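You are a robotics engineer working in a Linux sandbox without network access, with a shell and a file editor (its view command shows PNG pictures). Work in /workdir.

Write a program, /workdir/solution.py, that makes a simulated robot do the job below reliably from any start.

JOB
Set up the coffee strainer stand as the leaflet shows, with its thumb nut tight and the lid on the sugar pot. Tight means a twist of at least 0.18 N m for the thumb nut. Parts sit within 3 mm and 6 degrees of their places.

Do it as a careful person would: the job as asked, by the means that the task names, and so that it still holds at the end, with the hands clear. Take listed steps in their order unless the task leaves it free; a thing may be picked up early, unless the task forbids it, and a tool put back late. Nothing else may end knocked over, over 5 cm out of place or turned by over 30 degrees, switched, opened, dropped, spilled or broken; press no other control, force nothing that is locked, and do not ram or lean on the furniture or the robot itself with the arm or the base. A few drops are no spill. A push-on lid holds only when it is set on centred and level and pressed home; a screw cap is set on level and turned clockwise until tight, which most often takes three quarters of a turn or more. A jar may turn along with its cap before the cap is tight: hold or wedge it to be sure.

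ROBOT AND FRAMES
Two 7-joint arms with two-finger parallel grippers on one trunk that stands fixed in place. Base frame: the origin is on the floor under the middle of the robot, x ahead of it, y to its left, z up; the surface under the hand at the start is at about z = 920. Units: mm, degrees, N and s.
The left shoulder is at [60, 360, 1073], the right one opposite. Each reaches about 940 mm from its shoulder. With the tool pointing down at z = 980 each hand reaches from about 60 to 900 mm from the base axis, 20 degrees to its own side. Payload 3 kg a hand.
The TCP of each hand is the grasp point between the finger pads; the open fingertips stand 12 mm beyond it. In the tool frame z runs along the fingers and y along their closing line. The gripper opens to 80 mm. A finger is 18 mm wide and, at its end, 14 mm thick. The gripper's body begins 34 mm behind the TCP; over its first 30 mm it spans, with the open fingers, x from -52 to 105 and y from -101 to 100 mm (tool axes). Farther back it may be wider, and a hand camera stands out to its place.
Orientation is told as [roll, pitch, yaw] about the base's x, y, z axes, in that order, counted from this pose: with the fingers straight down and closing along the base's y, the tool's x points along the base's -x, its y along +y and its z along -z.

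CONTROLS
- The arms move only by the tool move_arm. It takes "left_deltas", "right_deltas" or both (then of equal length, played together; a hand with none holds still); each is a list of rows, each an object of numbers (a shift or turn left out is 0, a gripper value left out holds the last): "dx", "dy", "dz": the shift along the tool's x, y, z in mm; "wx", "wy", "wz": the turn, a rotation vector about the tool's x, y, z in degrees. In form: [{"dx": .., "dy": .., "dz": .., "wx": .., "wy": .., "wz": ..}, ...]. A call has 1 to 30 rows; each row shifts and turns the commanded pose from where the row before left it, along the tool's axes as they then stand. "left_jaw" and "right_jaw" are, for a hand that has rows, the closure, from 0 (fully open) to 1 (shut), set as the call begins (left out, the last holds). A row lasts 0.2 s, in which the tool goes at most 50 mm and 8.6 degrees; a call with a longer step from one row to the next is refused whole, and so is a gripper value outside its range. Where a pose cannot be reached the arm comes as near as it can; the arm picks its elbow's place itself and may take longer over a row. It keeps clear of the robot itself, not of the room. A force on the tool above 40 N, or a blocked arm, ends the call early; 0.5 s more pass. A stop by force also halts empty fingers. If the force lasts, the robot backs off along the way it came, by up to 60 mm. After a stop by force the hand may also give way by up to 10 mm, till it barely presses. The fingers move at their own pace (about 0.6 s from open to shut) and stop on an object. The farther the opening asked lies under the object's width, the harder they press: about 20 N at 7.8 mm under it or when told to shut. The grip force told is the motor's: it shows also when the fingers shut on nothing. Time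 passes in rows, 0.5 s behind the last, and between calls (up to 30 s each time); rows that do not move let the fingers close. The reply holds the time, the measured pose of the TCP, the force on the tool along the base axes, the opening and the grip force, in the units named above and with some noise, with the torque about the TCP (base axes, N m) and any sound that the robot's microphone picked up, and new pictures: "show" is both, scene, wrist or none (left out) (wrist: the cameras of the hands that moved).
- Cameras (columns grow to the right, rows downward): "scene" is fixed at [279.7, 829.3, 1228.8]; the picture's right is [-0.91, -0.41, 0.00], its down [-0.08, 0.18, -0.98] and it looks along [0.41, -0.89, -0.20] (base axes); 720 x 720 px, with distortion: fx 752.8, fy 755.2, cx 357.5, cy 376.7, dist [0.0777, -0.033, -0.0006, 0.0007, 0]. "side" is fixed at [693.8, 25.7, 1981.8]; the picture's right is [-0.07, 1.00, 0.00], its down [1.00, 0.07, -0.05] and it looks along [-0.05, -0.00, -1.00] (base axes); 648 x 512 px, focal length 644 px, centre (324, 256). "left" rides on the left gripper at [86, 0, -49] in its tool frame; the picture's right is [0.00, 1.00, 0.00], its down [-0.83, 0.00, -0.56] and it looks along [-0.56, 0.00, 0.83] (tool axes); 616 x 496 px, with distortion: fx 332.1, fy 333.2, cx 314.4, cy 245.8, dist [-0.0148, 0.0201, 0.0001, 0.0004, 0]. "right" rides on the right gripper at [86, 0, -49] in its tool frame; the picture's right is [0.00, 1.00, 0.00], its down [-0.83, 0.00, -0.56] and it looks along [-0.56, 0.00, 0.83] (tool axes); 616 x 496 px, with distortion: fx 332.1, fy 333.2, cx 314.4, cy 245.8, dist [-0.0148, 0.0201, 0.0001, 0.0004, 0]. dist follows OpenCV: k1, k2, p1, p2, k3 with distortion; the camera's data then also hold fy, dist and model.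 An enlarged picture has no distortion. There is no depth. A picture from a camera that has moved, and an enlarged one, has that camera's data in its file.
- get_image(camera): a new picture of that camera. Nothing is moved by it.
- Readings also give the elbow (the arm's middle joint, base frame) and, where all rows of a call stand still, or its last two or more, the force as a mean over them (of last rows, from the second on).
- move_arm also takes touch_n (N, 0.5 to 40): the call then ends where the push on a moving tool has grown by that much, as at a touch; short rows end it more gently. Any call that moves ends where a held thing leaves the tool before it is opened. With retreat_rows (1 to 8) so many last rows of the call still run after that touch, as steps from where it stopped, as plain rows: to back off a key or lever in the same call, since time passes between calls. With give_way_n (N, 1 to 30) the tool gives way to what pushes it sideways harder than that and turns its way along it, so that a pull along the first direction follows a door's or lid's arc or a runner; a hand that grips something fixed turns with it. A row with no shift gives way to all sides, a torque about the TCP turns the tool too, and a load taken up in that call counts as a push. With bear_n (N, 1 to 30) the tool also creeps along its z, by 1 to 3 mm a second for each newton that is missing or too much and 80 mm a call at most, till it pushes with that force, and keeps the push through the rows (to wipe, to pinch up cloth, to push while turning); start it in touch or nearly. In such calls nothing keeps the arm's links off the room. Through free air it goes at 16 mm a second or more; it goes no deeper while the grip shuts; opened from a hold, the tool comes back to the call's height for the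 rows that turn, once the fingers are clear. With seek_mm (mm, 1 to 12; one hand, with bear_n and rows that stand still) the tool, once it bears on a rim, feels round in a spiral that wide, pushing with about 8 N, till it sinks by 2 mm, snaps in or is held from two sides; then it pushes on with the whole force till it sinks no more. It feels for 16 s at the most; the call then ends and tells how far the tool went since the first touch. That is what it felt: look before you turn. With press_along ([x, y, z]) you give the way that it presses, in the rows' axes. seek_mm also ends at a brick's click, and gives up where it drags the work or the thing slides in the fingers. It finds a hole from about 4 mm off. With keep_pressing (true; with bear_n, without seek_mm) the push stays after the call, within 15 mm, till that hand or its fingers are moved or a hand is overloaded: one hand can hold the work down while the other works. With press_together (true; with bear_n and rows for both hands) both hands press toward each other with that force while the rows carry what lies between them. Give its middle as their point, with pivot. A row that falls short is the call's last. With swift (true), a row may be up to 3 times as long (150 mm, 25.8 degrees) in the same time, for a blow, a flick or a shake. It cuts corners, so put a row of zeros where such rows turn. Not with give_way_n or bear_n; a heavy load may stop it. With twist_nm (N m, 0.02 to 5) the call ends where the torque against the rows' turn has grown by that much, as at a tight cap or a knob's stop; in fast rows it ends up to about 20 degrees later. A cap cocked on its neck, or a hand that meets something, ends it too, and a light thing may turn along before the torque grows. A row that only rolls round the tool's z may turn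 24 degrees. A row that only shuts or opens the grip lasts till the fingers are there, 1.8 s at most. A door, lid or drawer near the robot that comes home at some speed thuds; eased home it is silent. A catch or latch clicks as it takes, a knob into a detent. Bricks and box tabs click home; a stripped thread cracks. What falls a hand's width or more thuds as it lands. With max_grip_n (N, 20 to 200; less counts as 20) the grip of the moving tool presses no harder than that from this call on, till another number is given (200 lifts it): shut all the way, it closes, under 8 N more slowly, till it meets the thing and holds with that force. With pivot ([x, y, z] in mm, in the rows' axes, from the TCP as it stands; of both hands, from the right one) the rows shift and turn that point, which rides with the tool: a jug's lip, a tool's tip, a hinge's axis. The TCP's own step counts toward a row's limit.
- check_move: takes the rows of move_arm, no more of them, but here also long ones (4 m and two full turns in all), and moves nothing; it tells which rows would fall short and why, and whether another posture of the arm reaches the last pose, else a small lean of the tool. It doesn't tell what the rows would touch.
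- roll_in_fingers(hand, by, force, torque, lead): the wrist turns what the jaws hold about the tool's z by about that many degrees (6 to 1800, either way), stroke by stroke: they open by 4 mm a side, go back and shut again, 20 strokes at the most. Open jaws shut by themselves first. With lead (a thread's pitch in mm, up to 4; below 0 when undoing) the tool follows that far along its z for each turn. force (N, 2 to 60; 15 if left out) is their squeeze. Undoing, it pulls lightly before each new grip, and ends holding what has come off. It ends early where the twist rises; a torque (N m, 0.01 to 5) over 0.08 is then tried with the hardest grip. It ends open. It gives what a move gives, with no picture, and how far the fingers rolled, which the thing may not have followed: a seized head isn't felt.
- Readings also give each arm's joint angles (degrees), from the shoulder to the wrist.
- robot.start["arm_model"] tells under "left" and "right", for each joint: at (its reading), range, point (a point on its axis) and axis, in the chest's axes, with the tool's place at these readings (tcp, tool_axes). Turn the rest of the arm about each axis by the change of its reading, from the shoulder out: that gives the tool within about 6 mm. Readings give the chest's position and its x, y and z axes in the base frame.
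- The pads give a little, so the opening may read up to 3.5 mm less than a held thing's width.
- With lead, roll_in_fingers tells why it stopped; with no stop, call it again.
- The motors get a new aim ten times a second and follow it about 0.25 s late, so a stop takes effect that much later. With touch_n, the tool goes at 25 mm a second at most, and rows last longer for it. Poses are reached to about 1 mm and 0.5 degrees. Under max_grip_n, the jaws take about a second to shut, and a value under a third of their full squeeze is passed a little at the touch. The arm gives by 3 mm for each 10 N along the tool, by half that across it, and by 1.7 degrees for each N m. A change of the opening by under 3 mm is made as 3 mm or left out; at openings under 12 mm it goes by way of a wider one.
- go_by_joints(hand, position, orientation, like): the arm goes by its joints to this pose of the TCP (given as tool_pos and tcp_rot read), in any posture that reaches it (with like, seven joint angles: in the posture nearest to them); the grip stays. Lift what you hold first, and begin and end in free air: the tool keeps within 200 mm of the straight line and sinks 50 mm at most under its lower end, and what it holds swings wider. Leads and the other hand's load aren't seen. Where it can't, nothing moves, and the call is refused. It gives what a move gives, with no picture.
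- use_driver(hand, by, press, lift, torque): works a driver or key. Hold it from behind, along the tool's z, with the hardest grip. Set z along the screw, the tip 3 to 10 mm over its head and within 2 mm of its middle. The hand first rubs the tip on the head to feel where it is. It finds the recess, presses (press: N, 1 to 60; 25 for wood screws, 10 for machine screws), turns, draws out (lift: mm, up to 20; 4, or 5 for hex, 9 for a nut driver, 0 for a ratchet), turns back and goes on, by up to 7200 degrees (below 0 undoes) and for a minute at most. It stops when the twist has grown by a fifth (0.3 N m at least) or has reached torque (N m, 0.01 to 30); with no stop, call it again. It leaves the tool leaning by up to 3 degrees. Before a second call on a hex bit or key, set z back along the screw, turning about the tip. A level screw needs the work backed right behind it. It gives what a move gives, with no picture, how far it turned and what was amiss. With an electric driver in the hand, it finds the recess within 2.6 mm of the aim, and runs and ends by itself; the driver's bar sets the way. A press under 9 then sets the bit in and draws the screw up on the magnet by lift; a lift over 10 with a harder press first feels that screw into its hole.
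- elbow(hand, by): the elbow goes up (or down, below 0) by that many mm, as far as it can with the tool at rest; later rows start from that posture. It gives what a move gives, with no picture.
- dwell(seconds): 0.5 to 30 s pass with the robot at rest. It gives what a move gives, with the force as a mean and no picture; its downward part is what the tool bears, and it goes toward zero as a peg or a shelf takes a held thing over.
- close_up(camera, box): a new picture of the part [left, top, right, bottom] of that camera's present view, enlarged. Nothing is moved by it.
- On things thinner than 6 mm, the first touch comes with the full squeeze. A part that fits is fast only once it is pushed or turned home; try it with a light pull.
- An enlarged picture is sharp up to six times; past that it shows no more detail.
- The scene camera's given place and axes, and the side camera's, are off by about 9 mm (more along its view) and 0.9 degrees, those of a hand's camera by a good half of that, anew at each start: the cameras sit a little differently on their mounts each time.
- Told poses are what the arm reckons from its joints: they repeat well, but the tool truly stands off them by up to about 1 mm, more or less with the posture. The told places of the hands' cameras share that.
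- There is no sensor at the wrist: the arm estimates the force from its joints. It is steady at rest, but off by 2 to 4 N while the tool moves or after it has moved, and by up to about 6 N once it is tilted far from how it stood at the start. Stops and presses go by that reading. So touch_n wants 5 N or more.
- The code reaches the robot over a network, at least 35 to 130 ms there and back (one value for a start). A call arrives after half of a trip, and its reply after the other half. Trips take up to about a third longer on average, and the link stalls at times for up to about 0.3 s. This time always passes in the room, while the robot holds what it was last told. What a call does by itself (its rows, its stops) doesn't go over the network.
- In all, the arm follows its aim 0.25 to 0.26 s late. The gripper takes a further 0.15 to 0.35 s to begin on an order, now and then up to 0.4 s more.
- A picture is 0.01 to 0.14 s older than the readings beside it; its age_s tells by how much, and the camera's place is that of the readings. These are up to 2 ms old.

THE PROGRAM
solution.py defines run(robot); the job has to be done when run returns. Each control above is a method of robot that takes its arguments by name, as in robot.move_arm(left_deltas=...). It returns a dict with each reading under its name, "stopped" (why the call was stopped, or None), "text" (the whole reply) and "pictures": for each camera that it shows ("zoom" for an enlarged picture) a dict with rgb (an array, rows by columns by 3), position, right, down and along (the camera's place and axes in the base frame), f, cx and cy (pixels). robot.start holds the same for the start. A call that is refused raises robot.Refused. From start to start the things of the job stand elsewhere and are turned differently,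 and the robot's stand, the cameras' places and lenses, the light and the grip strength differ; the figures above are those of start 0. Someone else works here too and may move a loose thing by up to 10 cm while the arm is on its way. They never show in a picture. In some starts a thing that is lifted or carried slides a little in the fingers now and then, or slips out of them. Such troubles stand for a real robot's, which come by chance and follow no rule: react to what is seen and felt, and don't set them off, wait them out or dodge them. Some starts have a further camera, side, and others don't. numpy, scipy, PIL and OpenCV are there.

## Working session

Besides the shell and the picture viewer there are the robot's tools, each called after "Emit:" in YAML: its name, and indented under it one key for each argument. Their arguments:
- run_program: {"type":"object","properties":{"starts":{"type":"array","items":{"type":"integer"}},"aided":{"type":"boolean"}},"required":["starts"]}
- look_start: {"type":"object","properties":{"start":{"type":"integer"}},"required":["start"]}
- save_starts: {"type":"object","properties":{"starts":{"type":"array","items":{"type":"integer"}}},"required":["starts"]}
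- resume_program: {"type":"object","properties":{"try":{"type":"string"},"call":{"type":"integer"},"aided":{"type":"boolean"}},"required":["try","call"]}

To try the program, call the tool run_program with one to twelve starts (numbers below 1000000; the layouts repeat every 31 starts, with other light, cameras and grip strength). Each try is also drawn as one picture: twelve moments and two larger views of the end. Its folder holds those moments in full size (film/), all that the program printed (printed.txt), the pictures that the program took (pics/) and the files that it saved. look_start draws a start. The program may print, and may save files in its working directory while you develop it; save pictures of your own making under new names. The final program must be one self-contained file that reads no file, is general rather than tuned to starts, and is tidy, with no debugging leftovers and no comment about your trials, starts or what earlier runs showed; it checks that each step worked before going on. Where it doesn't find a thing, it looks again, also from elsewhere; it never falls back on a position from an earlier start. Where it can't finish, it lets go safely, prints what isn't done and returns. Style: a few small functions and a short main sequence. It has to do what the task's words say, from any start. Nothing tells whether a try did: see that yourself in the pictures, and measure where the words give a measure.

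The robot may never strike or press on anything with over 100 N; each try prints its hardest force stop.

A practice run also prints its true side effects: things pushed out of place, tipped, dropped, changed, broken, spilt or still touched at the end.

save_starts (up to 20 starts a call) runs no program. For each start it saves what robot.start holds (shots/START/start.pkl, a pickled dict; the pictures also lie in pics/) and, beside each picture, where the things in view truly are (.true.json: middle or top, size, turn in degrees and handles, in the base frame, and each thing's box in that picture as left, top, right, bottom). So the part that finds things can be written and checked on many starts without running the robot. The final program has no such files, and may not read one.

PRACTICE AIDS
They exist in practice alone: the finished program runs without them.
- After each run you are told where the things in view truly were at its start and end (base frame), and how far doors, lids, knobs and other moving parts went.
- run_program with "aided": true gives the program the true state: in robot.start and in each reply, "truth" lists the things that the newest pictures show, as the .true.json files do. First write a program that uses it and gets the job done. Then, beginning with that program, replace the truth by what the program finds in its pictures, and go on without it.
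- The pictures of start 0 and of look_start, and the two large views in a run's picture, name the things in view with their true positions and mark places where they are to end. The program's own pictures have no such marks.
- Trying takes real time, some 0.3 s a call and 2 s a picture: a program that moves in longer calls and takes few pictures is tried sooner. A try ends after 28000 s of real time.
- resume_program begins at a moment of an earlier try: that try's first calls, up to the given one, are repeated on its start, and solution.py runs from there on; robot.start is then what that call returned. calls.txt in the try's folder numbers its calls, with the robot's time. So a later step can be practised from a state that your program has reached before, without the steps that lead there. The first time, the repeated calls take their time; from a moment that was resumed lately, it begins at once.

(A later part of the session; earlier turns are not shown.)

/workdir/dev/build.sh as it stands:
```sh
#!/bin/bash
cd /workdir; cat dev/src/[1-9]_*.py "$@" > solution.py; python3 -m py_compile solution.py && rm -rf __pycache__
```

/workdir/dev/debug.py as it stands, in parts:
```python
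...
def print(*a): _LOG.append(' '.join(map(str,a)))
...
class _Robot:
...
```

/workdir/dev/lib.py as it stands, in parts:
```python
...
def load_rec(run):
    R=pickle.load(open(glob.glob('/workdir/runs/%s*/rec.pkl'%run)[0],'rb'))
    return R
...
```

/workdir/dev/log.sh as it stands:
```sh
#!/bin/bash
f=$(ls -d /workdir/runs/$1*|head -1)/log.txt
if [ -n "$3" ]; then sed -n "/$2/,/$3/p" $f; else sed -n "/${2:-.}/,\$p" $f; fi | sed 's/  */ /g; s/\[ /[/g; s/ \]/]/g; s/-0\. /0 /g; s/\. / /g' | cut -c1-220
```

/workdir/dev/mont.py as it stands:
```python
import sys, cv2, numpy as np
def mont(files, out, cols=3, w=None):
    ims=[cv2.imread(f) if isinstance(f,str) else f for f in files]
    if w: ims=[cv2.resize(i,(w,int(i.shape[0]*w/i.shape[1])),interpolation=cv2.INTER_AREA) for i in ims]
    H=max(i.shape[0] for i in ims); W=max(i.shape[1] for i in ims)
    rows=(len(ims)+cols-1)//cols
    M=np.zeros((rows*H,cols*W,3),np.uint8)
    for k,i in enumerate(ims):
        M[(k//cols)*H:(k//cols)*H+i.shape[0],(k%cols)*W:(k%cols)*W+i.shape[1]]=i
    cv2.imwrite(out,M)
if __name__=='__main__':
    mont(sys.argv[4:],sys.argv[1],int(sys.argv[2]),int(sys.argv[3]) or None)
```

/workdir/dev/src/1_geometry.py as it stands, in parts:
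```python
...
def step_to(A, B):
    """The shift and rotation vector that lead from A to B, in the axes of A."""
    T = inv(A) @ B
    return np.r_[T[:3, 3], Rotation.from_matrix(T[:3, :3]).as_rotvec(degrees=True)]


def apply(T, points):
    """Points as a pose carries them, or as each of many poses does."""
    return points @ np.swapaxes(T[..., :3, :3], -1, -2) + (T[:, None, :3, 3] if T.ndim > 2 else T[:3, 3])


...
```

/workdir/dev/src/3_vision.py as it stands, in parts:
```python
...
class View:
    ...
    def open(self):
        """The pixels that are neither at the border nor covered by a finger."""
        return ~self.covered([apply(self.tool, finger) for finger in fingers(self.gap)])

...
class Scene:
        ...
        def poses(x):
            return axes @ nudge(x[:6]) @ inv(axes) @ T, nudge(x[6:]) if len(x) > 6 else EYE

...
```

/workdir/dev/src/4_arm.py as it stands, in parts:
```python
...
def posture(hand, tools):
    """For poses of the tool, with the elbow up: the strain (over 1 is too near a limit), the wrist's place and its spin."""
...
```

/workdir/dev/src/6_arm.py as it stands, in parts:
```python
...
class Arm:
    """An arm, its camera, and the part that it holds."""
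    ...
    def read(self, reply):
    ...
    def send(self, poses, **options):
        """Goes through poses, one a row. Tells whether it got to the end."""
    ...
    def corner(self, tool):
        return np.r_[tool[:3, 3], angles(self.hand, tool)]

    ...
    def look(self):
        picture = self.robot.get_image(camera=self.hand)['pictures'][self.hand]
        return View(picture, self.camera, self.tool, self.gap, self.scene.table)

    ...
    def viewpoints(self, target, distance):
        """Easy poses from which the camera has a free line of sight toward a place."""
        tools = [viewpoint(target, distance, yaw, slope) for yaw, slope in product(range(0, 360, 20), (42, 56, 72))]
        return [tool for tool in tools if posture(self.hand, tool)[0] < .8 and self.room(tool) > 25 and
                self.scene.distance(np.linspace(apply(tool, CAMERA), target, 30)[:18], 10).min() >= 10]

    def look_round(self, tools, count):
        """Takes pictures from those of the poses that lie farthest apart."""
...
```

```bash
cd /workdir; dev/log.sh 031_start54 "do lid" | sed -n '14,36p' | cut -c1-250; grep -A12 "call 174\|^174 " runs/031_start54/calls.txt | head -5; dev/log.sh 031_start52 | grep "^\[\|!!\|strokes\|twist" | head -40 | cut -c1-140
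```

```text
 aim 4 [0.5 -0.4 0.] q [42.7, 28.5, -18.2, 91.5, -0.4, 49.4, -144.0]
 v52 lid [0.75, 0.75, 0.75] at [712.1 -45 982.5] moved [-0.1 -0.5 0.2 -0.1 -0.2 -0.] err [0 -1 0.] tilt 0 1
 call 175 STOP ['left hand out of reach, approached as far as the arm can: row 8 (row 8: joint 1 at its end (1 is at the shoulder); short by 6.0 mm and 2.0 degrees)'] [613.9, -25.3, 1165.3] [-1.8, -0.4, -0.6] 79.7
 !! [295 s, call 175] the left arm was stopped on its way
Trouble: the left arm was stopped on its way.
[295 s, call 175] do recover
 call 193 STOP ['left hand out of reach, approached as far as the arm can: row 8 (row 8: joint 1 at its end (1 is at the shoulder); short by 6.0 mm and 2.0 degrees)'] [615.2, -25.2, 1165.0] [-1.1, -0.4, -0.4] 79.7
 !! [341 s, call 193] the left arm was stopped on its way
Trouble: the left arm was stopped on its way.
[341 s, call 193] do recover
 call 211 STOP ['left hand out of reach, approached as far as the arm can: row 8 (row 8: joint 1 at its end (1 is at the shoulder); short by 6.0 mm and 3.0 degrees)'] [613.8, -25.9, 1164.4] [-1.7, 0.9, -1.2] 79.7
 !! [385 s, call 211] the left arm was stopped on its way
Trouble: the left arm was stopped on its way.
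[385 s, call 211] do recover
 call 229 STOP ['left hand out of reach, approached as far as the arm can: row 8 (row 8: joint 1 at its end (1 is at the shoulder); short by 5.0 mm and 2.0 degrees)'] [613.7, -25.4, 1165.0] [-1.3, 0.9, -0.6] 79.7
 !! [429 s, call 229] the left arm was stopped on its way
Trouble: the left arm was stopped on its way.
[429 s, call 229] do recover
 call 247 STOP ['left hand out of reach, approached as far as the arm can: row 8 (row 8: joint 1 at its end (1 is at the shoulder); short by 6.0 mm and 3.0 degrees)'] [614.7, -24.8, 1164.6] [-0.5, -0.3, -0.8] 79.7
 !! [474 s, call 247] the left arm was stopped on its way
Trouble: the left arm was stopped on its way.
[474 s, call 247] do recover
 !! unwind
174 292.7 s get_image
175 295.0 s move_arm
176 299.1 s move_arm
177 300.6 s move_arm
178 302.9 s move_arm
[0 s, call 0] do survey
[56 s, call 28] do make_room
[56 s, call 28] do post
[56 s, call 28] carry ('post', 'left', 'base', 0.81, [-86.0, 30.0, -0.0], [-94.0, -60.0, 0.0], [721.0, 54.0, 926.0])
[111 s, call 46] put 
[148 s, call 63] do mug
[148 s, call 63] carry ('mug', 'left', 'base', 0.39, [-49.0, 0.0, -0.0], [-14.0, 0.0, -0.0], [649.0, 59.0, 943.0])
[166 s, call 77] put 
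[193 s, call 95] do pot
[193 s, call 95] carry ('pot', 'right', 'base', 0.0, [15.0, -0.0, -0.0], [41.0, 0.0, -0.0], [652.0, -42.0, 943.0])
[220 s, call 114] put 
[255 s, call 134] do lid
[255 s, call 134] carry ('lid', 'left', 'pot', 0.3, [-150.0, 15.0, -0.0], [-169.0, 15.0, 0.0], [650.0, -42.0, 982.0])
[275 s, call 151] put 
[305 s, call 170] do ring arm
[305 s, call 170] carry ('ring arm', 'left', 'post', 0.29, [59.0, 15.0, 0.0], [-182.0, 15.0, 0.0], [720.0, 54.0, 1083.0])
[325 s, call 187] put 
[363 s, call 207] do nut
[363 s, call 207] carry ('nut', 'left', 'post', 0.28, [60.0, 15.0, 0.0], [-182.0, 16.0, 0.0], [717.0, 54.0, 1103.0])
[382 s, call 223] put 
[419 s, call 243] do tighten
 strokes left [0 0 0.] (165, 180)
 twist 0.098 150.0
 twist 0.058 -21.0
 twist 0.043 30.0
 !! [1143 s, call 568] the nut does not get tight
[1143 s, call 568] do recover
 !! unwind
[1206 s, call 591] do tighten
 strokes left [0 0 0.] (165, 180)
 twist 0.305 123.0
The nut withstands a twist of 0.30 N m.
[1588 s, call 740] do strainer
[1588 s, call 740] carry ('strainer', 'right', 'ring arm', 1.47, [158.0, -0.0, -15.0], [102.0, 0.0, -15.0], [664.0, 80.0, 1097.0])
[1614 s, call 758] put 
 !! [1620 s, call 762] DROPPED strainer at 0.44 [683 -118 1176.]
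[1620 s, call 762] do recover
[1842 s, call 832] do strainer
 !! [1842 s, call 832] the strainer is not to be seen
[1842 s, call 832] do recover
```

```bash
cd /workdir; dev/log.sh 031_start52 "382 s, call 223" "1588 s" | cut -c1-190; cat > /tmp/s.py <<'E'
exec(open('/workdir/dev/lib.py').read())
R=load_rec('031_start52'); last=None
for k,r in enumerate(R):
    t=r['truth'].get('base')
    if t and (t['centre'],t['yaw'])!=last: last=(t['centre'],t['yaw']); print(k,last)
E
python3 /tmp/s.py; ls runs/031_start52/film | head -20; sed -n '240,256p' runs/031_start52/calls.txt
```

```text
[382 s, call 223] put 
 v72 nut [0.74, 0.91] at [715.8 54.1 1132.6] moved [-0.7 0.6 -0.3 0.2 2.7 0.] err [-1 0.1 -0.4] tilt 2 1
 v72 post [0.89] at [719.5 53.9 926.8] moved [-0.5 0.1 -0.1 0 0 -0.] err [-0.3 -0.9 -0.2] tilt 1 1
 v73 nut [0.93] at [715.9 53.1 1115.4] moved [0.6 -0.4 -0.7 0 -0.1 0.] err [-1.2 -0.9 -0.6] tilt 1 4
 v73 post [0.98] at [719.4 53.9 926.8] moved [-0.1 0.1 0 0 0 -0.] err [-0.4 -0.9 -0.2] tilt 1 1
 aim 4 [0.3 -0.3 0.4] q [-21.6, 35.6, 64.8, 85.6, -46.6, 65.5, -132.1]
 v74 nut [0.8] at [714.9 54.3 1102.4] moved [-0.9 -0.2 0.6 0 1.3 -0.] err [-1.1 -0.7 -0.6] tilt 0 1
 v77* base [0.91] at [670.2 16.9 920.] moved [0.1 -0.1 0 0 0 -0.] err [0.2 -1 -0.] tilt 0 0
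 v77* post [0.97] at [719.7 53.7 927.] moved [0.2 -0.1 0.3 0.3 -0.1 -3.] err [-0.2 -1.5 0.] tilt 1 1
 v77* mug [0.69, 0.66, 0.64] at [648.1 57.3 943.] moved [-0.1 -0.4 0.2 -0.5 -0.1 -0.1] err [0 -1.7 -0.2] tilt 1 0
 v77* lid [0.87] at [650.1 -42.7 982.2] moved [0 0.1 0.4 0.2 0.2 -0.] err [0.2 -0.6 0.7] tilt 0 0
 v77* ring arm [0.86] at [716.6 53.6 1083.7] moved [-0.5 0.4 0.8 0.2 -0.1 -0.2] err [-0.7 -1.1 -0.1] tilt 6 6
 v77* nut [0.73, 0.72, 0.72] at [715.9 54.2 1103.2] moved [-0.1 -0.1 0.4 -0.1 0 -0.] err [-0.3 -0.7 0.2] tilt 1 1
 inspect {'post': [0.3, 1.6], 'mug': [1.3, 1.0], 'pot': [1.2, 0.2], 'lid': [0.5, 0.4], 'ring arm': [0.3, 4.7], 'nut': [1.1, 0.4]} 6
[419 s, call 243] do tighten
 strokes left [0 0 0.] (165, 180)
 twist 0.098 150.0
 twist 0.058 -21.0
 twist 0.043 30.0
 !! [1143 s, call 568] the nut does not get tight
Trouble: the nut does not get tight.
[1143 s, call 568] do recover
 !! unwind
 v84* base [0.88] at [695.7 46.1 919.8] moved [-0.9 0.4 0 0 0 -0.3] err [-0.3 -0.9 -0.2] tilt 0 0
 v84* post [0.94] at [733.4 95 927.4] moved [0.3 -0.2 0.6 0.2 -0.9 0.1] err [0 -1.3 0.4] tilt 1 1
 v84* mug [0.69, 0.68, 0.67] at [664 78.8 943.1] moved [0.5 0.1 0.2 0 0.3 0.2] err [0.1 -1.5 -0.] tilt 1 0
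 v84* lid [0.83] at [693.7 -15.9 981.8] moved [0.9 1.1 0.3 -0.2 -0.2 0.] err [-0.2 -0.8 0.3] tilt 0 0
 v84* ring arm [0.85] at [730.9 94.5 1083.1] moved [-2.1 -0.7 0.3 0.2 -2.4 -1.6] err [-0.5 -0.3 0.1] tilt 2 3
 v84* nut [0.34, 0.66, 0.69] at [730.4 94.9 1098.5] moved [0.6 1.2 -4.7 2 1.7 0.] err [0.5 -0.4 0.5] tilt 2 1
 inspect {'post': [0.3, 0.9], 'mug': [1.3, 1.1], 'pot': [1.2, 0.2], 'lid': [1.0, 0.4], 'ring arm': [0.1, 2.3], 'nut': [0.6, 2.6]} 6
[1206 s, call 591] do tighten
 strokes left [0 0 0.] (165, 180)
 twist 0.305 123.0
The nut withstands a twist of 0.30 N m.
[1588 s, call 740] do strainer
0 ([670.0, 18.0, 934.0], -94.0)
78 ([696.0, 47.0, 934.0], -78.0)
00_0s.png
01_90s.png
02_156s.png
03_226s.png
04_358s.png
05_555s.png
06_868s.png
07_1125s.png
08_1394s.png
09_1635s.png
10_2034s.png
11_2471s.png
240 414.2 s move_arm
241 414.3 s get_image
242 419.5 s move_arm
243 419.6 s get_image
244 426.3 s move_arm
245 427.5 s move_arm
246 432.0 s move_arm
247 433.2 s move_arm
248 438.8 s move_arm
249 440.1 s move_arm
250 445.7 s move_arm
251 446.9 s move_arm
252 452.6 s move_arm
253 453.8 s move_arm
254 459.5 s move_arm
255 460.7 s move_arm
256 466.4 s move_arm
```

```bash
cd /workdir; rm -f dev/m.png; python3 - <<'E'
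import cv2,numpy as np
ims=[cv2.imread('runs/031_start52/film/%s.png'%n) for n in ('04_358s','05_555s','06_868s','07_1125s')]
print(ims[0].shape)
cv2.imwrite('dev/m.png',np.hstack([cv2.resize(i,None,fx=400/i.shape[1],fy=400/i.shape[1],interpolation=cv2.INTER_AREA) for i in ims]))
E
```

```text
(400, 640, 3)
```

View /workdir/dev/m.png

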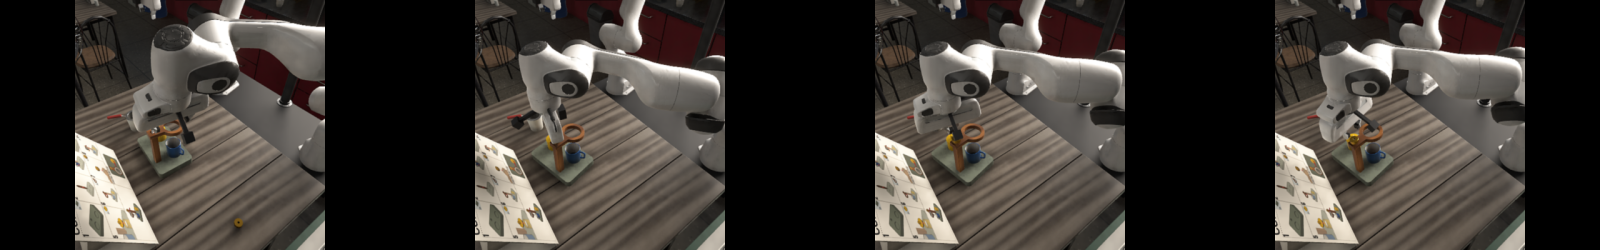

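```bash
cd /workdir; cat > dev/x_tw.py <<'E'

def _exp(job):
    mv=_Robot.move_arm; last=[None]; n=[0]
    def m(s,**kw):
        r=mv(s,**kw); t={_NAME.get(x['name']):x for x in r.get('truth',[])}; n[0]+=1
        o=[(t[k]['centre'][:3 if k=='nut' else 2],t[k]['yaw']) for k in ('base','nut') if k in t]
        if n[0]<14 or o[:1]!=last[0]: _b.print(n[0],int(r['time_s']),o,r['left_wrist_force'],r['left_finger_gap'])
        last[0]=o[:1]
        if n[0]>70: raise SystemExit
        return r
    _Robot.move_arm=m
    job.eyes.arms['left'].look()
_RESUME=('031_start52',243,_exp)
E
dev/build.sh dev/debug.py dev/x_tw.py
```

```text
(no output)
```

Emit:
resume_program:
  try: "031_start52"
  call: 243
  aided: true

```text
start 52: the program ran to its end; ended at 673 s after 72 calls; force stops 0; side effects: mq nut is still touched; picture: runs/032_start52/film.png
truly, at the start (base frame, mm): soapstone base middle [670.0, 18.0, 934.0], turned -94.0 degrees; square post middle [529.0, -21.0, 931.0], turned 94.0 degrees; enamel mug middle [524.0, 264.0, 949.0], turned 71.0 degrees; sugar pot middle [598.0, -234.0, 943.0], turned 170.0 degrees; sugar pot lid middle [405.0, -85.0, 934.0], turned 109.0 degrees; ring arm middle [663.0, 243.0, 927.0], turned 148.0 degrees; coffee strainer middle [723.0, -192.0, 970.0], turned -22.0 degrees; thumb nut middle [639.0, 406.0, 928.0], turned 33.0 degrees; drip beaker middle [691.0, -179.0, 955.0], turned -62.0 degrees
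truly, at the end (base frame, mm): soapstone base middle [670.0, 18.0, 934.0], turned -94.0 degrees; square post middle [719.0, 55.0, 1019.0], turned -95.0 degrees; enamel mug middle [645.0, 70.0, 972.0], turned 107.0 degrees; sugar pot middle [650.0, -42.0, 966.0], turned -165.0 degrees; sugar pot lid middle [650.0, -42.0, 996.0], turned 91.0 degrees; ring arm middle [673.0, 58.0, 1090.0], turned -94.0 degrees; coffee strainer middle [723.0, -192.0, 970.0], turned -22.0 degrees; thumb nut middle [719.0, 55.0, 1105.0], turned 116.0 degrees; coffee stand leaflet middle [943.0, 86.0, 1053.0], turned -95.0 degrees; drip beaker middle [691.0, -179.0, 955.0], turned -62.0 degrees
1 426 [([670.0, 18.0], -94.0), ([716.0, 55.0, 1111.0], 151.0)] [0.6, 0.1, -0.5] 79.6
2 427 [([670.0, 18.0], -94.0), ([716.0, 55.0, 1111.0], 151.0)] [-0.1, 0.3, -0.7] 40.7
3 432 [([670.0, 18.0], -94.0), ([716.0, 55.0, 1111.0], 151.0)] [1.1, -0.8, -2.5] 40.7
4 433 [([670.0, 18.0], -94.0), ([716.0, 56.0, 1111.0], 151.0)] [1.1, -0.7, -2.5] 25.8
5 439 [([670.0, 18.0], -94.0), ([720.0, 55.0, 1110.0], -30.0)] [1.1, 0.3, -2.2] 25.8
6 440 [([670.0, 18.0], -94.0), ([720.0, 55.0, 1110.0], -30.0)] [-0.3, -0.1, -3.0] 39.8
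7 446 [([670.0, 18.0], -94.0), ([720.0, 55.0, 1110.0], -30.0)] [0.8, -0.3, -1.2] 39.8
8 447 [([670.0, 18.0], -94.0), ([719.0, 54.0, 1110.0], -29.0)] [0.9, -0.1, -1.4] 25.8
9 452 [([670.0, 18.0], -94.0), ([717.0, 56.0, 1110.0], 151.0)] [0.9, -1.6, 2.3] 25.8
10 454 [([670.0, 18.0], -94.0), ([719.0, 55.0, 1110.0], 151.0)] [0.5, -0.9, -0.1] 39.8
11 459 [([670.0, 18.0], -94.0), ([719.0, 55.0, 1110.0], 151.0)] [1.2, 0.3, -3.9] 39.8
12 461 [([670.0, 18.0], -94.0), ([719.0, 54.0, 1110.0], 150.0)] [1.3, 0.2, -3.8] 25.8
13 467 [([670.0, 18.0], -94.0), ([717.0, 56.0, 1110.0], -29.0)] [1.9, 1.0, -1.7] 25.8

post [0,-2,0] t1 | mug [1,-1,0] t0 y1 | pot [1,0,0] t0 | lid [1,-1,0] t0 | ring [0,-3,-4] t6 y0 | nut [0,-4,6] t1 | stra [211,92,-106] t0 y72 cpu 4 s, 1 pictures
```

```bash
cd /workdir; rm -f dev/m.png; python3 - <<'E'
import cv2,numpy as np
ims=[cv2.imread('runs/031_start52/film/%s.png'%n)[130:330,170:370] for n in ('04_358s','05_555s','06_868s','07_1125s')]
cv2.imwrite('dev/m.png',np.hstack([cv2.resize(i,None,fx=1.7,fy=1.7,interpolation=cv2.INTER_CUBIC) for i in ims]))
E
```

```text
(no output)
```

View /workdir/dev/m.png

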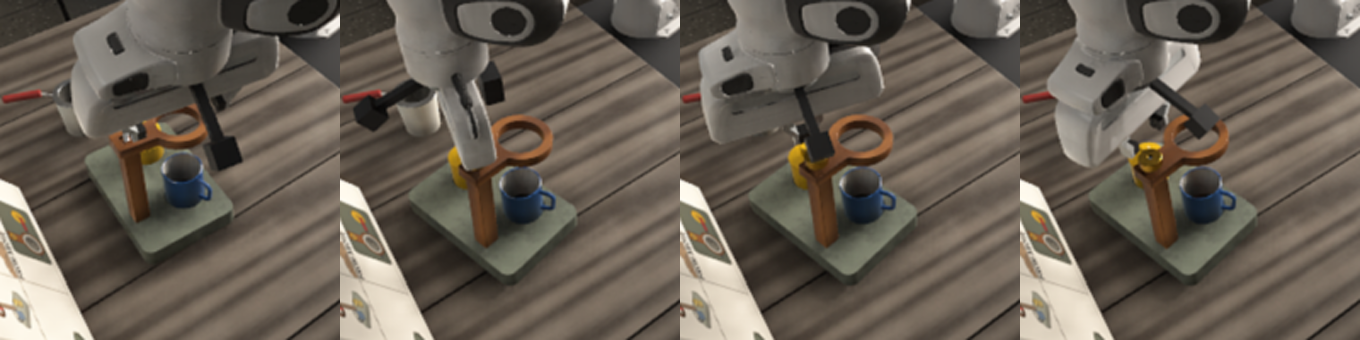

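```bash
cd /workdir; echo "def run(robot): print([(t['centre'],t['yaw']) for t in robot.start.get('truth',[]) if 'base' in t['name'] or 'nut' in t['name']], robot.start['text'][:300])" > solution.py
```

```text
(no output)
```

Emit:
resume_program:
  try: "031_start52"
  call: 247
  aided: true

```text
start 52: the program ran to its end; ended at 433 s after 0 calls; force stops 0; side effects: mq nut is still touched; picture: runs/033_start52/film.png
truly, at the start (base frame, mm): soapstone base middle [670.0, 18.0, 934.0], turned -94.0 degrees; square post middle [529.0, -21.0, 931.0], turned 94.0 degrees; enamel mug middle [524.0, 264.0, 949.0], turned 71.0 degrees; sugar pot middle [598.0, -234.0, 943.0], turned 170.0 degrees; sugar pot lid middle [405.0, -85.0, 934.0], turned 109.0 degrees; ring arm middle [663.0, 243.0, 927.0], turned 148.0 degrees; coffee strainer middle [723.0, -192.0, 970.0], turned -22.0 degrees; thumb nut middle [639.0, 406.0, 928.0], turned 33.0 degrees; drip beaker middle [691.0, -179.0, 955.0], turned -62.0 degrees
truly, at the end (base frame, mm): soapstone base middle [670.0, 18.0, 934.0], turned -94.0 degrees; square post middle [718.0, 55.0, 1019.0], turned -94.0 degrees; enamel mug middle [645.0, 70.0, 972.0], turned 107.0 degrees; sugar pot middle [651.0, -42.0, 966.0], turned -165.0 degrees; sugar pot lid middle [650.0, -42.0, 996.0], turned 91.0 degrees; ring arm middle [670.0, 58.0, 1086.0], turned -94.0 degrees; coffee strainer middle [723.0, -192.0, 970.0], turned -22.0 degrees; thumb nut middle [716.0, 55.0, 1111.0], turned 151.0 degrees; coffee stand leaflet middle [943.0, 86.0, 1053.0], turned -95.0 degrees; drip beaker middle [691.0, -179.0, 955.0], turned -62.0 degrees
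[([670.0, 18.0, 934.0], -94.0), ([716.0, 55.0, 1111.0], 151.0)] time_s: 433.2
left_tool_pos: [717.3, 54.3, 1116.1]
left_tcp_rot: [0.0, -0.2, -15.0]
left_wrist_force: [2.3, -1.4, -1.2]
left_mean force: [2.28, -1.48, -1.47]
left_wrist_torque: [-0.08, 0.23, 0.31]
left_finger_gap: 25.8
left_finger_force: 24.2
left_joint angles: [-3.4, 42.4, 48.4, 61.9, -30.3, 87.1,
```

Emit:
resume_program:
  try: "031_start52"
  call: 264
  aided: true

```text
start 52: the program ran to its end; ended at 494 s after 0 calls; force stops 0; side effects: mq nut is still touched; picture: runs/034_start52/film.png
truly, at the start (base frame, mm): soapstone base middle [670.0, 18.0, 934.0], turned -94.0 degrees; square post middle [529.0, -21.0, 931.0], turned 94.0 degrees; enamel mug middle [524.0, 264.0, 949.0], turned 71.0 degrees; sugar pot middle [598.0, -234.0, 943.0], turned 170.0 degrees; sugar pot lid middle [405.0, -85.0, 934.0], turned 109.0 degrees; ring arm middle [663.0, 243.0, 927.0], turned 148.0 degrees; coffee strainer middle [723.0, -192.0, 970.0], turned -22.0 degrees; thumb nut middle [639.0, 406.0, 928.0], turned 33.0 degrees; drip beaker middle [691.0, -179.0, 955.0], turned -62.0 degrees
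truly, at the end (base frame, mm): soapstone base middle [670.0, 18.0, 934.0], turned -94.0 degrees; square post middle [719.0, 55.0, 1019.0], turned -95.0 degrees; enamel mug middle [645.0, 70.0, 972.0], turned 107.0 degrees; sugar pot middle [651.0, -42.0, 966.0], turned -165.0 degrees; sugar pot lid middle [650.0, -42.0, 996.0], turned 91.0 degrees; ring arm middle [672.0, 59.0, 1087.0], turned -95.0 degrees; coffee strainer middle [723.0, -192.0, 970.0], turned -22.0 degrees; thumb nut middle [718.0, 55.0, 1109.0], turned -30.0 degrees; coffee stand leaflet middle [943.0, 86.0, 1053.0], turned -95.0 degrees; drip beaker middle [691.0, -179.0, 955.0], turned -62.0 degrees
[([670.0, 18.0, 934.0], -94.0), ([718.0, 55.0, 1109.0], -30.0)] time_s: 493.9
left_tool_pos: [717.5, 55.0, 1112.9]
left_tcp_rot: [-0.1, 0.2, 165.0]
left_wrist_force: [1.1, 0.2, -1.5]
left_wrist_torque: [-0.37, 0.12, -0.21]
left_finger_gap: 25.8
left_finger_force: 23.8
left_joint angles: [-11.4, 52.9, 70.6, 61.0, -49.0, 93.4, -150.8]
left_elbow: [339.0, 337.1, 12
```

```bash
cd /workdir; sed -n '256,300p' runs/031_start52/calls.txt | awk '{printf "%s:%s ",$1,$2}'
```

```text
256:466.4 257:467.6 258:473.2 259:474.4 260:480.1 261:481.4 262:487.0 263:488.3 264:493.9 265:495.1 266:500.8 267:502.0 268:507.7 269:509.1 270:514.7 271:520.4 272:526.0 273:527.2 274:533.0 275:534.4 276:540.2 277:541.5 278:547.2 279:548.5 280:554.1 281:555.3 282:561.0 283:562.2 284:568.0 285:569.4 286:575.1 287:576.3 288:582.0 289:583.4 290:589.1 291:590.3 292:596.1 293:597.4 294:603.0 295:604.2 296:609.9 297:611.5 298:617.2 299:618.4 300:625.0 
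```

Emit:
resume_program:
  try: "031_start52"
  call: 271
  aided: true

```text
start 52: the program ran to its end; ended at 520 s after 0 calls; force stops 0; side effects: mq arm is still touched; mq nut is still touched; picture: runs/035_start52/film.png
truly, at the start (base frame, mm): soapstone base middle [670.0, 18.0, 934.0], turned -94.0 degrees; square post middle [529.0, -21.0, 931.0], turned 94.0 degrees; enamel mug middle [524.0, 264.0, 949.0], turned 71.0 degrees; sugar pot middle [598.0, -234.0, 943.0], turned 170.0 degrees; sugar pot lid middle [405.0, -85.0, 934.0], turned 109.0 degrees; ring arm middle [663.0, 243.0, 927.0], turned 148.0 degrees; coffee strainer middle [723.0, -192.0, 970.0], turned -22.0 degrees; thumb nut middle [639.0, 406.0, 928.0], turned 33.0 degrees; drip beaker middle [691.0, -179.0, 955.0], turned -62.0 degrees
truly, at the end (base frame, mm): soapstone base middle [670.0, 18.0, 934.0], turned -94.0 degrees; square post middle [718.0, 55.0, 1019.0], turned -96.0 degrees; enamel mug middle [645.0, 70.0, 972.0], turned 107.0 degrees; sugar pot middle [651.0, -42.0, 966.0], turned -165.0 degrees; sugar pot lid middle [650.0, -42.0, 996.0], turned 91.0 degrees; ring arm middle [670.0, 61.0, 1090.0], turned -98.0 degrees; coffee strainer middle [723.0, -192.0, 970.0], turned -22.0 degrees; thumb nut middle [717.0, 55.0, 1108.0], turned 150.0 degrees; coffee stand leaflet middle [943.0, 86.0, 1053.0], turned -95.0 degrees; drip beaker middle [691.0, -179.0, 955.0], turned -62.0 degrees
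[([670.0, 18.0, 934.0], -94.0), ([717.0, 55.0, 1108.0], 150.0)] time_s: 520.4
left_tool_pos: [717.5, 55.6, 1111.8]
left_tcp_rot: [0.5, 0.0, -14.4]
left_wrist_force: [2.6, 0.8, 0.8]
left_mean force: [2.48, 0.73, 0.73]
left_wrist_torque: [0.08, -0.15, 0.38]
left_finger_gap: 27.6
left_finger_force: 24.2
left_joint angles: [-2.9, 42.1, 47.2, 62.3, -30.0, 86.9, 23.3]
```

```bash
cd /workdir; python3 - <<'E'
import pickle
s=pickle.load(open('shots/0/start.pkl','rb'))
for h in ('left','right'):
    m=s['arm_model'][h]; print(h,[ (j['range'],j['axis']) for j in (m['joints'] if 'joints' in m else m)][:7] if not isinstance(m,dict) or 'joints' in m else m)
E
grep -h "STOP" runs/03[01]*/log.txt runs/025*/log.txt | grep -o "(row [0-9]*: [^;]*" | sed 's/(row [0-9]*: //' | sort | uniq -c
grep -h " q \[" runs/03[01]*/log.txt | sed 's/.* q //' | python3 -c "
import sys,numpy as np
a=np.array([eval(l) for l in sys.stdin]); print(np.percentile(a,[0,2,50,98,100],axis=0).round())"
dev/log.sh 031_start54 | grep "aim" | tail -4
```

```text
left {'at': [12.62, -13.35, 7.54, 105.5, 1.74, 87.71, 19.88], 'range': [[-164.0, 164.0], [-99.0, 99.0], [-164.0, 164.0], [6.0, 174.0], [-164.0, 164.0], [-33.0, 179.0], [-209.0, 119.0]], 'point': [[60.0, 360.0, 0.0], [60.0, 360.0, 0.0], [-11.2, 375.9, 307.5], [64.1, 348.0, 326.3], [427.1, 214.0, 393.6], [427.1, 214.0, 393.6], [509.9, 184.0, 286.6]], 'axis': [[0.0, 0.0, -1.0], [0.2186, 0.9758, 0.0], [0.2253, -0.0505, -0.973], [0.3412, 0.9395, 0.0303], [-0.9396, 0.34, 0.0395], [0.3402, 0.9403, -0.0001], [-0.0005, 0.0003, 1.0]], 'slides': [False, False, False, False, False, False, False], 'tcp': [509.9, 184.0, 186.6], 'tool_axes': [[-1.0, 0.0002, -0.0005], [0.0002, 1.0, -0.0003], [0.0005, -0.0003, -1.0]]}
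right {'at': [7.9, -17.83, 8.73, 122.74, 2.76, 74.89, 15.49], 'range': [[-164.0, 164.0], [-99.0, 99.0], [-164.0, 164.0], [6.0, 174.0], [-164.0, 164.0], [-33.0, 179.0], [-209.0, 119.0]], 'point': [[60.0, -360.0, 0.0], [60.0, -360.0, 0.0], [-35.8, -373.3, 300.8], [39.3, -350.2, 325.8], [416.2, -241.6, 305.4], [416.2, -241.6, 305.4], [501.1, -218.1, 198.4]], 'axis': [[0.0, 0.0, 1.0], [-0.1375, 0.9905, 0.0], [-0.3033, -0.0421, 0.952], [-0.2789, 0.9592, -0.0464], [0.9304, 0.258, -0.2604], [-0.2671, 0.9637, 0.0001], [0.0003, 0.0002, -1.0]], 'slides': [False, False, False, False, False, False, False], 'tcp': [501.1, -218.1, 98.4], 'tool_axes': [[-1.0, -0.0001, -0.0003], [-0.0001, 1.0, 0.0002], [0.0003, 0.0002, -1.0]]}
     13 joint 1 at its end (1 is at the shoulder)
      2 the arm is stretched
[[-140.  -53. -104.   30.  -74.    9. -190.]
 [ -88.  -33.  -42.   64.  -65.   30. -160.]
 [  10.   29.   11.   90.   -6.   58.  -67.]
 [  55.   55.  112.  135.   63.   87.   76.]
 [ 106.   68.  128.  140.   79.  104.   89.]]
 aim 4 [0 -0.3 0.3] q [49.2, 8.4, -45.5, 129.6, 8.3, 44.8, -122.1]
 aim 4 [0.1 -0.3 -0.1] q [46.3, 39.2, -28.2, 78.6, 19.0, 66.9, -35.8]
 aim 2 [0.1 0.1 0.1] q [56.9, 0.9, -25.0, 135.0, -8.1, 58.0, -23.0]
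 aim 4 [0.5 -0.4 0.] q [42.7, 28.5, -18.2, 91.5, -0.4, 49.4, -144.0]
```

```bash
cd /workdir; cat > dev/x_tw.py <<'E'

def _exp(job):
    arm=job.eyes.arms['left']; eyes=job.eyes; send=Arm.send
    def sd(s,poses,**k):
        for i in range(0,len(poses),2):
            ok=send(s,poses[i:i+2],**k); _b.print(s.corner(s.tool).round().astype(int).tolist(),np.round(s.joints).astype(int).tolist(),'' if ok else 'SHORT %.0f'%norm(step_to(s.tool,poses[i:i+2][-1])),'%.2f'%posture(s.hand,s.tool)[0])
        return True
    Arm.send=sd
    arm.look_round(arm.viewpoints(apply(eyes.scene.at['base'], np.array([-10, 0, 70])),300),3)
    raise SystemExit
_RESUME=('031_start54',175,_exp)
E
dev/build.sh dev/debug.py dev/x_tw.py; sed -n '165,180p' runs/031_start54/calls.txt | tr '\n' ' '
```

```text
165 272.2 s move_arm 166 272.2 s get_image 167 273.9 s move_arm 168 276.1 s move_arm 169 277.6 s move_arm 170 284.1 s move_arm 171 288.6 s move_arm 172 288.7 s get_image 173 292.7 s move_arm 174 292.7 s get_image 175 295.0 s move_arm 176 299.1 s move_arm 177 300.6 s move_arm 178 302.9 s move_arm 179 302.9 s get_image 180 308.6 s move_arm 
```

Emit:
resume_program:
  try: "031_start54"
  call: 174
  aided: true

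```text
start 54: the program ran to its end; ended at 309 s after 19 calls; force stops 0; side effects: none; picture: runs/036_start54/film.png
truly, at the start (base frame, mm): soapstone base middle [720.0, 17.0, 934.0], turned -83.0 degrees; square post middle [587.0, -23.0, 931.0], turned 89.0 degrees; enamel mug middle [618.0, 262.0, 949.0], turned -66.0 degrees; sugar pot middle [588.0, -322.0, 943.0], turned -97.0 degrees; sugar pot lid middle [451.0, -139.0, 934.0], turned -142.0 degrees; ring arm middle [741.0, 249.0, 927.0], turned -8.0 degrees; coffee strainer middle [722.0, -216.0, 970.0], turned -54.0 degrees; thumb nut middle [506.0, -72.0, 928.0], turned -176.0 degrees; drip beaker middle [702.0, -188.0, 955.0], turned -94.0 degrees
truly, at the end (base frame, mm): soapstone base middle [720.0, 17.0, 934.0], turned -83.0 degrees; square post middle [761.0, 63.0, 1019.0], turned -83.0 degrees; enamel mug middle [686.0, 66.0, 972.0], turned 116.0 degrees; sugar pot middle [711.0, -44.0, 966.0], turned -165.0 degrees; sugar pot lid middle [711.0, -44.0, 996.0], turned -31.0 degrees; ring arm middle [741.0, 249.0, 927.0], turned -8.0 degrees; coffee strainer middle [722.0, -216.0, 970.0], turned -54.0 degrees; thumb nut middle [506.0, -72.0, 928.0], turned -176.0 degrees; coffee stand leaflet middle [960.0, -5.0, 1053.0], turned -81.0 degrees; drip beaker middle [702.0, -188.0, 955.0], turned -94.0 degrees
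[602, 45, 1164, -8, -14, 0] [143, -13, -106, 103, -22, 63, 36]  0.00
[606, 19, 1164, 4, -14, 0] [153, -19, -110, 97, -30, 68, 54]  0.00
[611, -5, 1165, 16, -14, 0] [162, -27, -111, 89, -39, 77, 71]  0.02
[614, -27, 1165, 26, -14, 0] [164, -49, -92, 80, -63, 94, 89]  0.26
[615, -26, 1164, 26, -14, 0] [164, -49, -92, 80, -63, 94, 89] SHORT 33 0.26
[610, -2, 1164, 14, -14, 0] [155, -49, -87, 88, -63, 91, 79]  0.00
[606, 23, 1164, 3, -14, 0] [148, -52, -81, 94, -64, 89, 68]  0.00
[603, 46, 1164, -9, -14, 0] [142, -54, -78, 99, -64, 87, 57]  0.00
[597, 70, 1165, -20, -14, 0] [136, -58, -73, 103, -65, 87, 45]  0.00
[618, 83, 1164, -33, -14, 0] [136, -61, -74, 100, -66, 87, 30]  0.00
[642, 95, 1164, -44, -14, 0] [138, -65, -74, 96, -66, 88, 16]  0.00
[662, 108, 1164, -57, -14, 0] [139, -67, -74, 91, -65, 90, -1]  0.00
[685, 121, 1165, -69, -14, 0] [142, -69, -74, 84, -66, 93, -16]  0.00
[707, 134, 1165, -82, -14, 0] [146, -69, -76, 76, -65, 97, -32]  0.26
[729, 146, 1164, -94, -14, 0] [151, -69, -77, 66, -64, 101, -49]  0.56
[740, 153, 1165, -100, -14, 0] [154, -69, -78, 60, -64, 103, -58]  0.71

post [-1,-1,0] t0 | mug [-2,0,0] t0 y-1 | pot [-1,-1,0] t0 | lid [-1,-1,0] t0 | ring [-188,49,-163] t0 y75 | nut [102,-270,-177] t0 | stra [237,-2,-106] t0 y29 cpu 1 s, 3 pictures
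```

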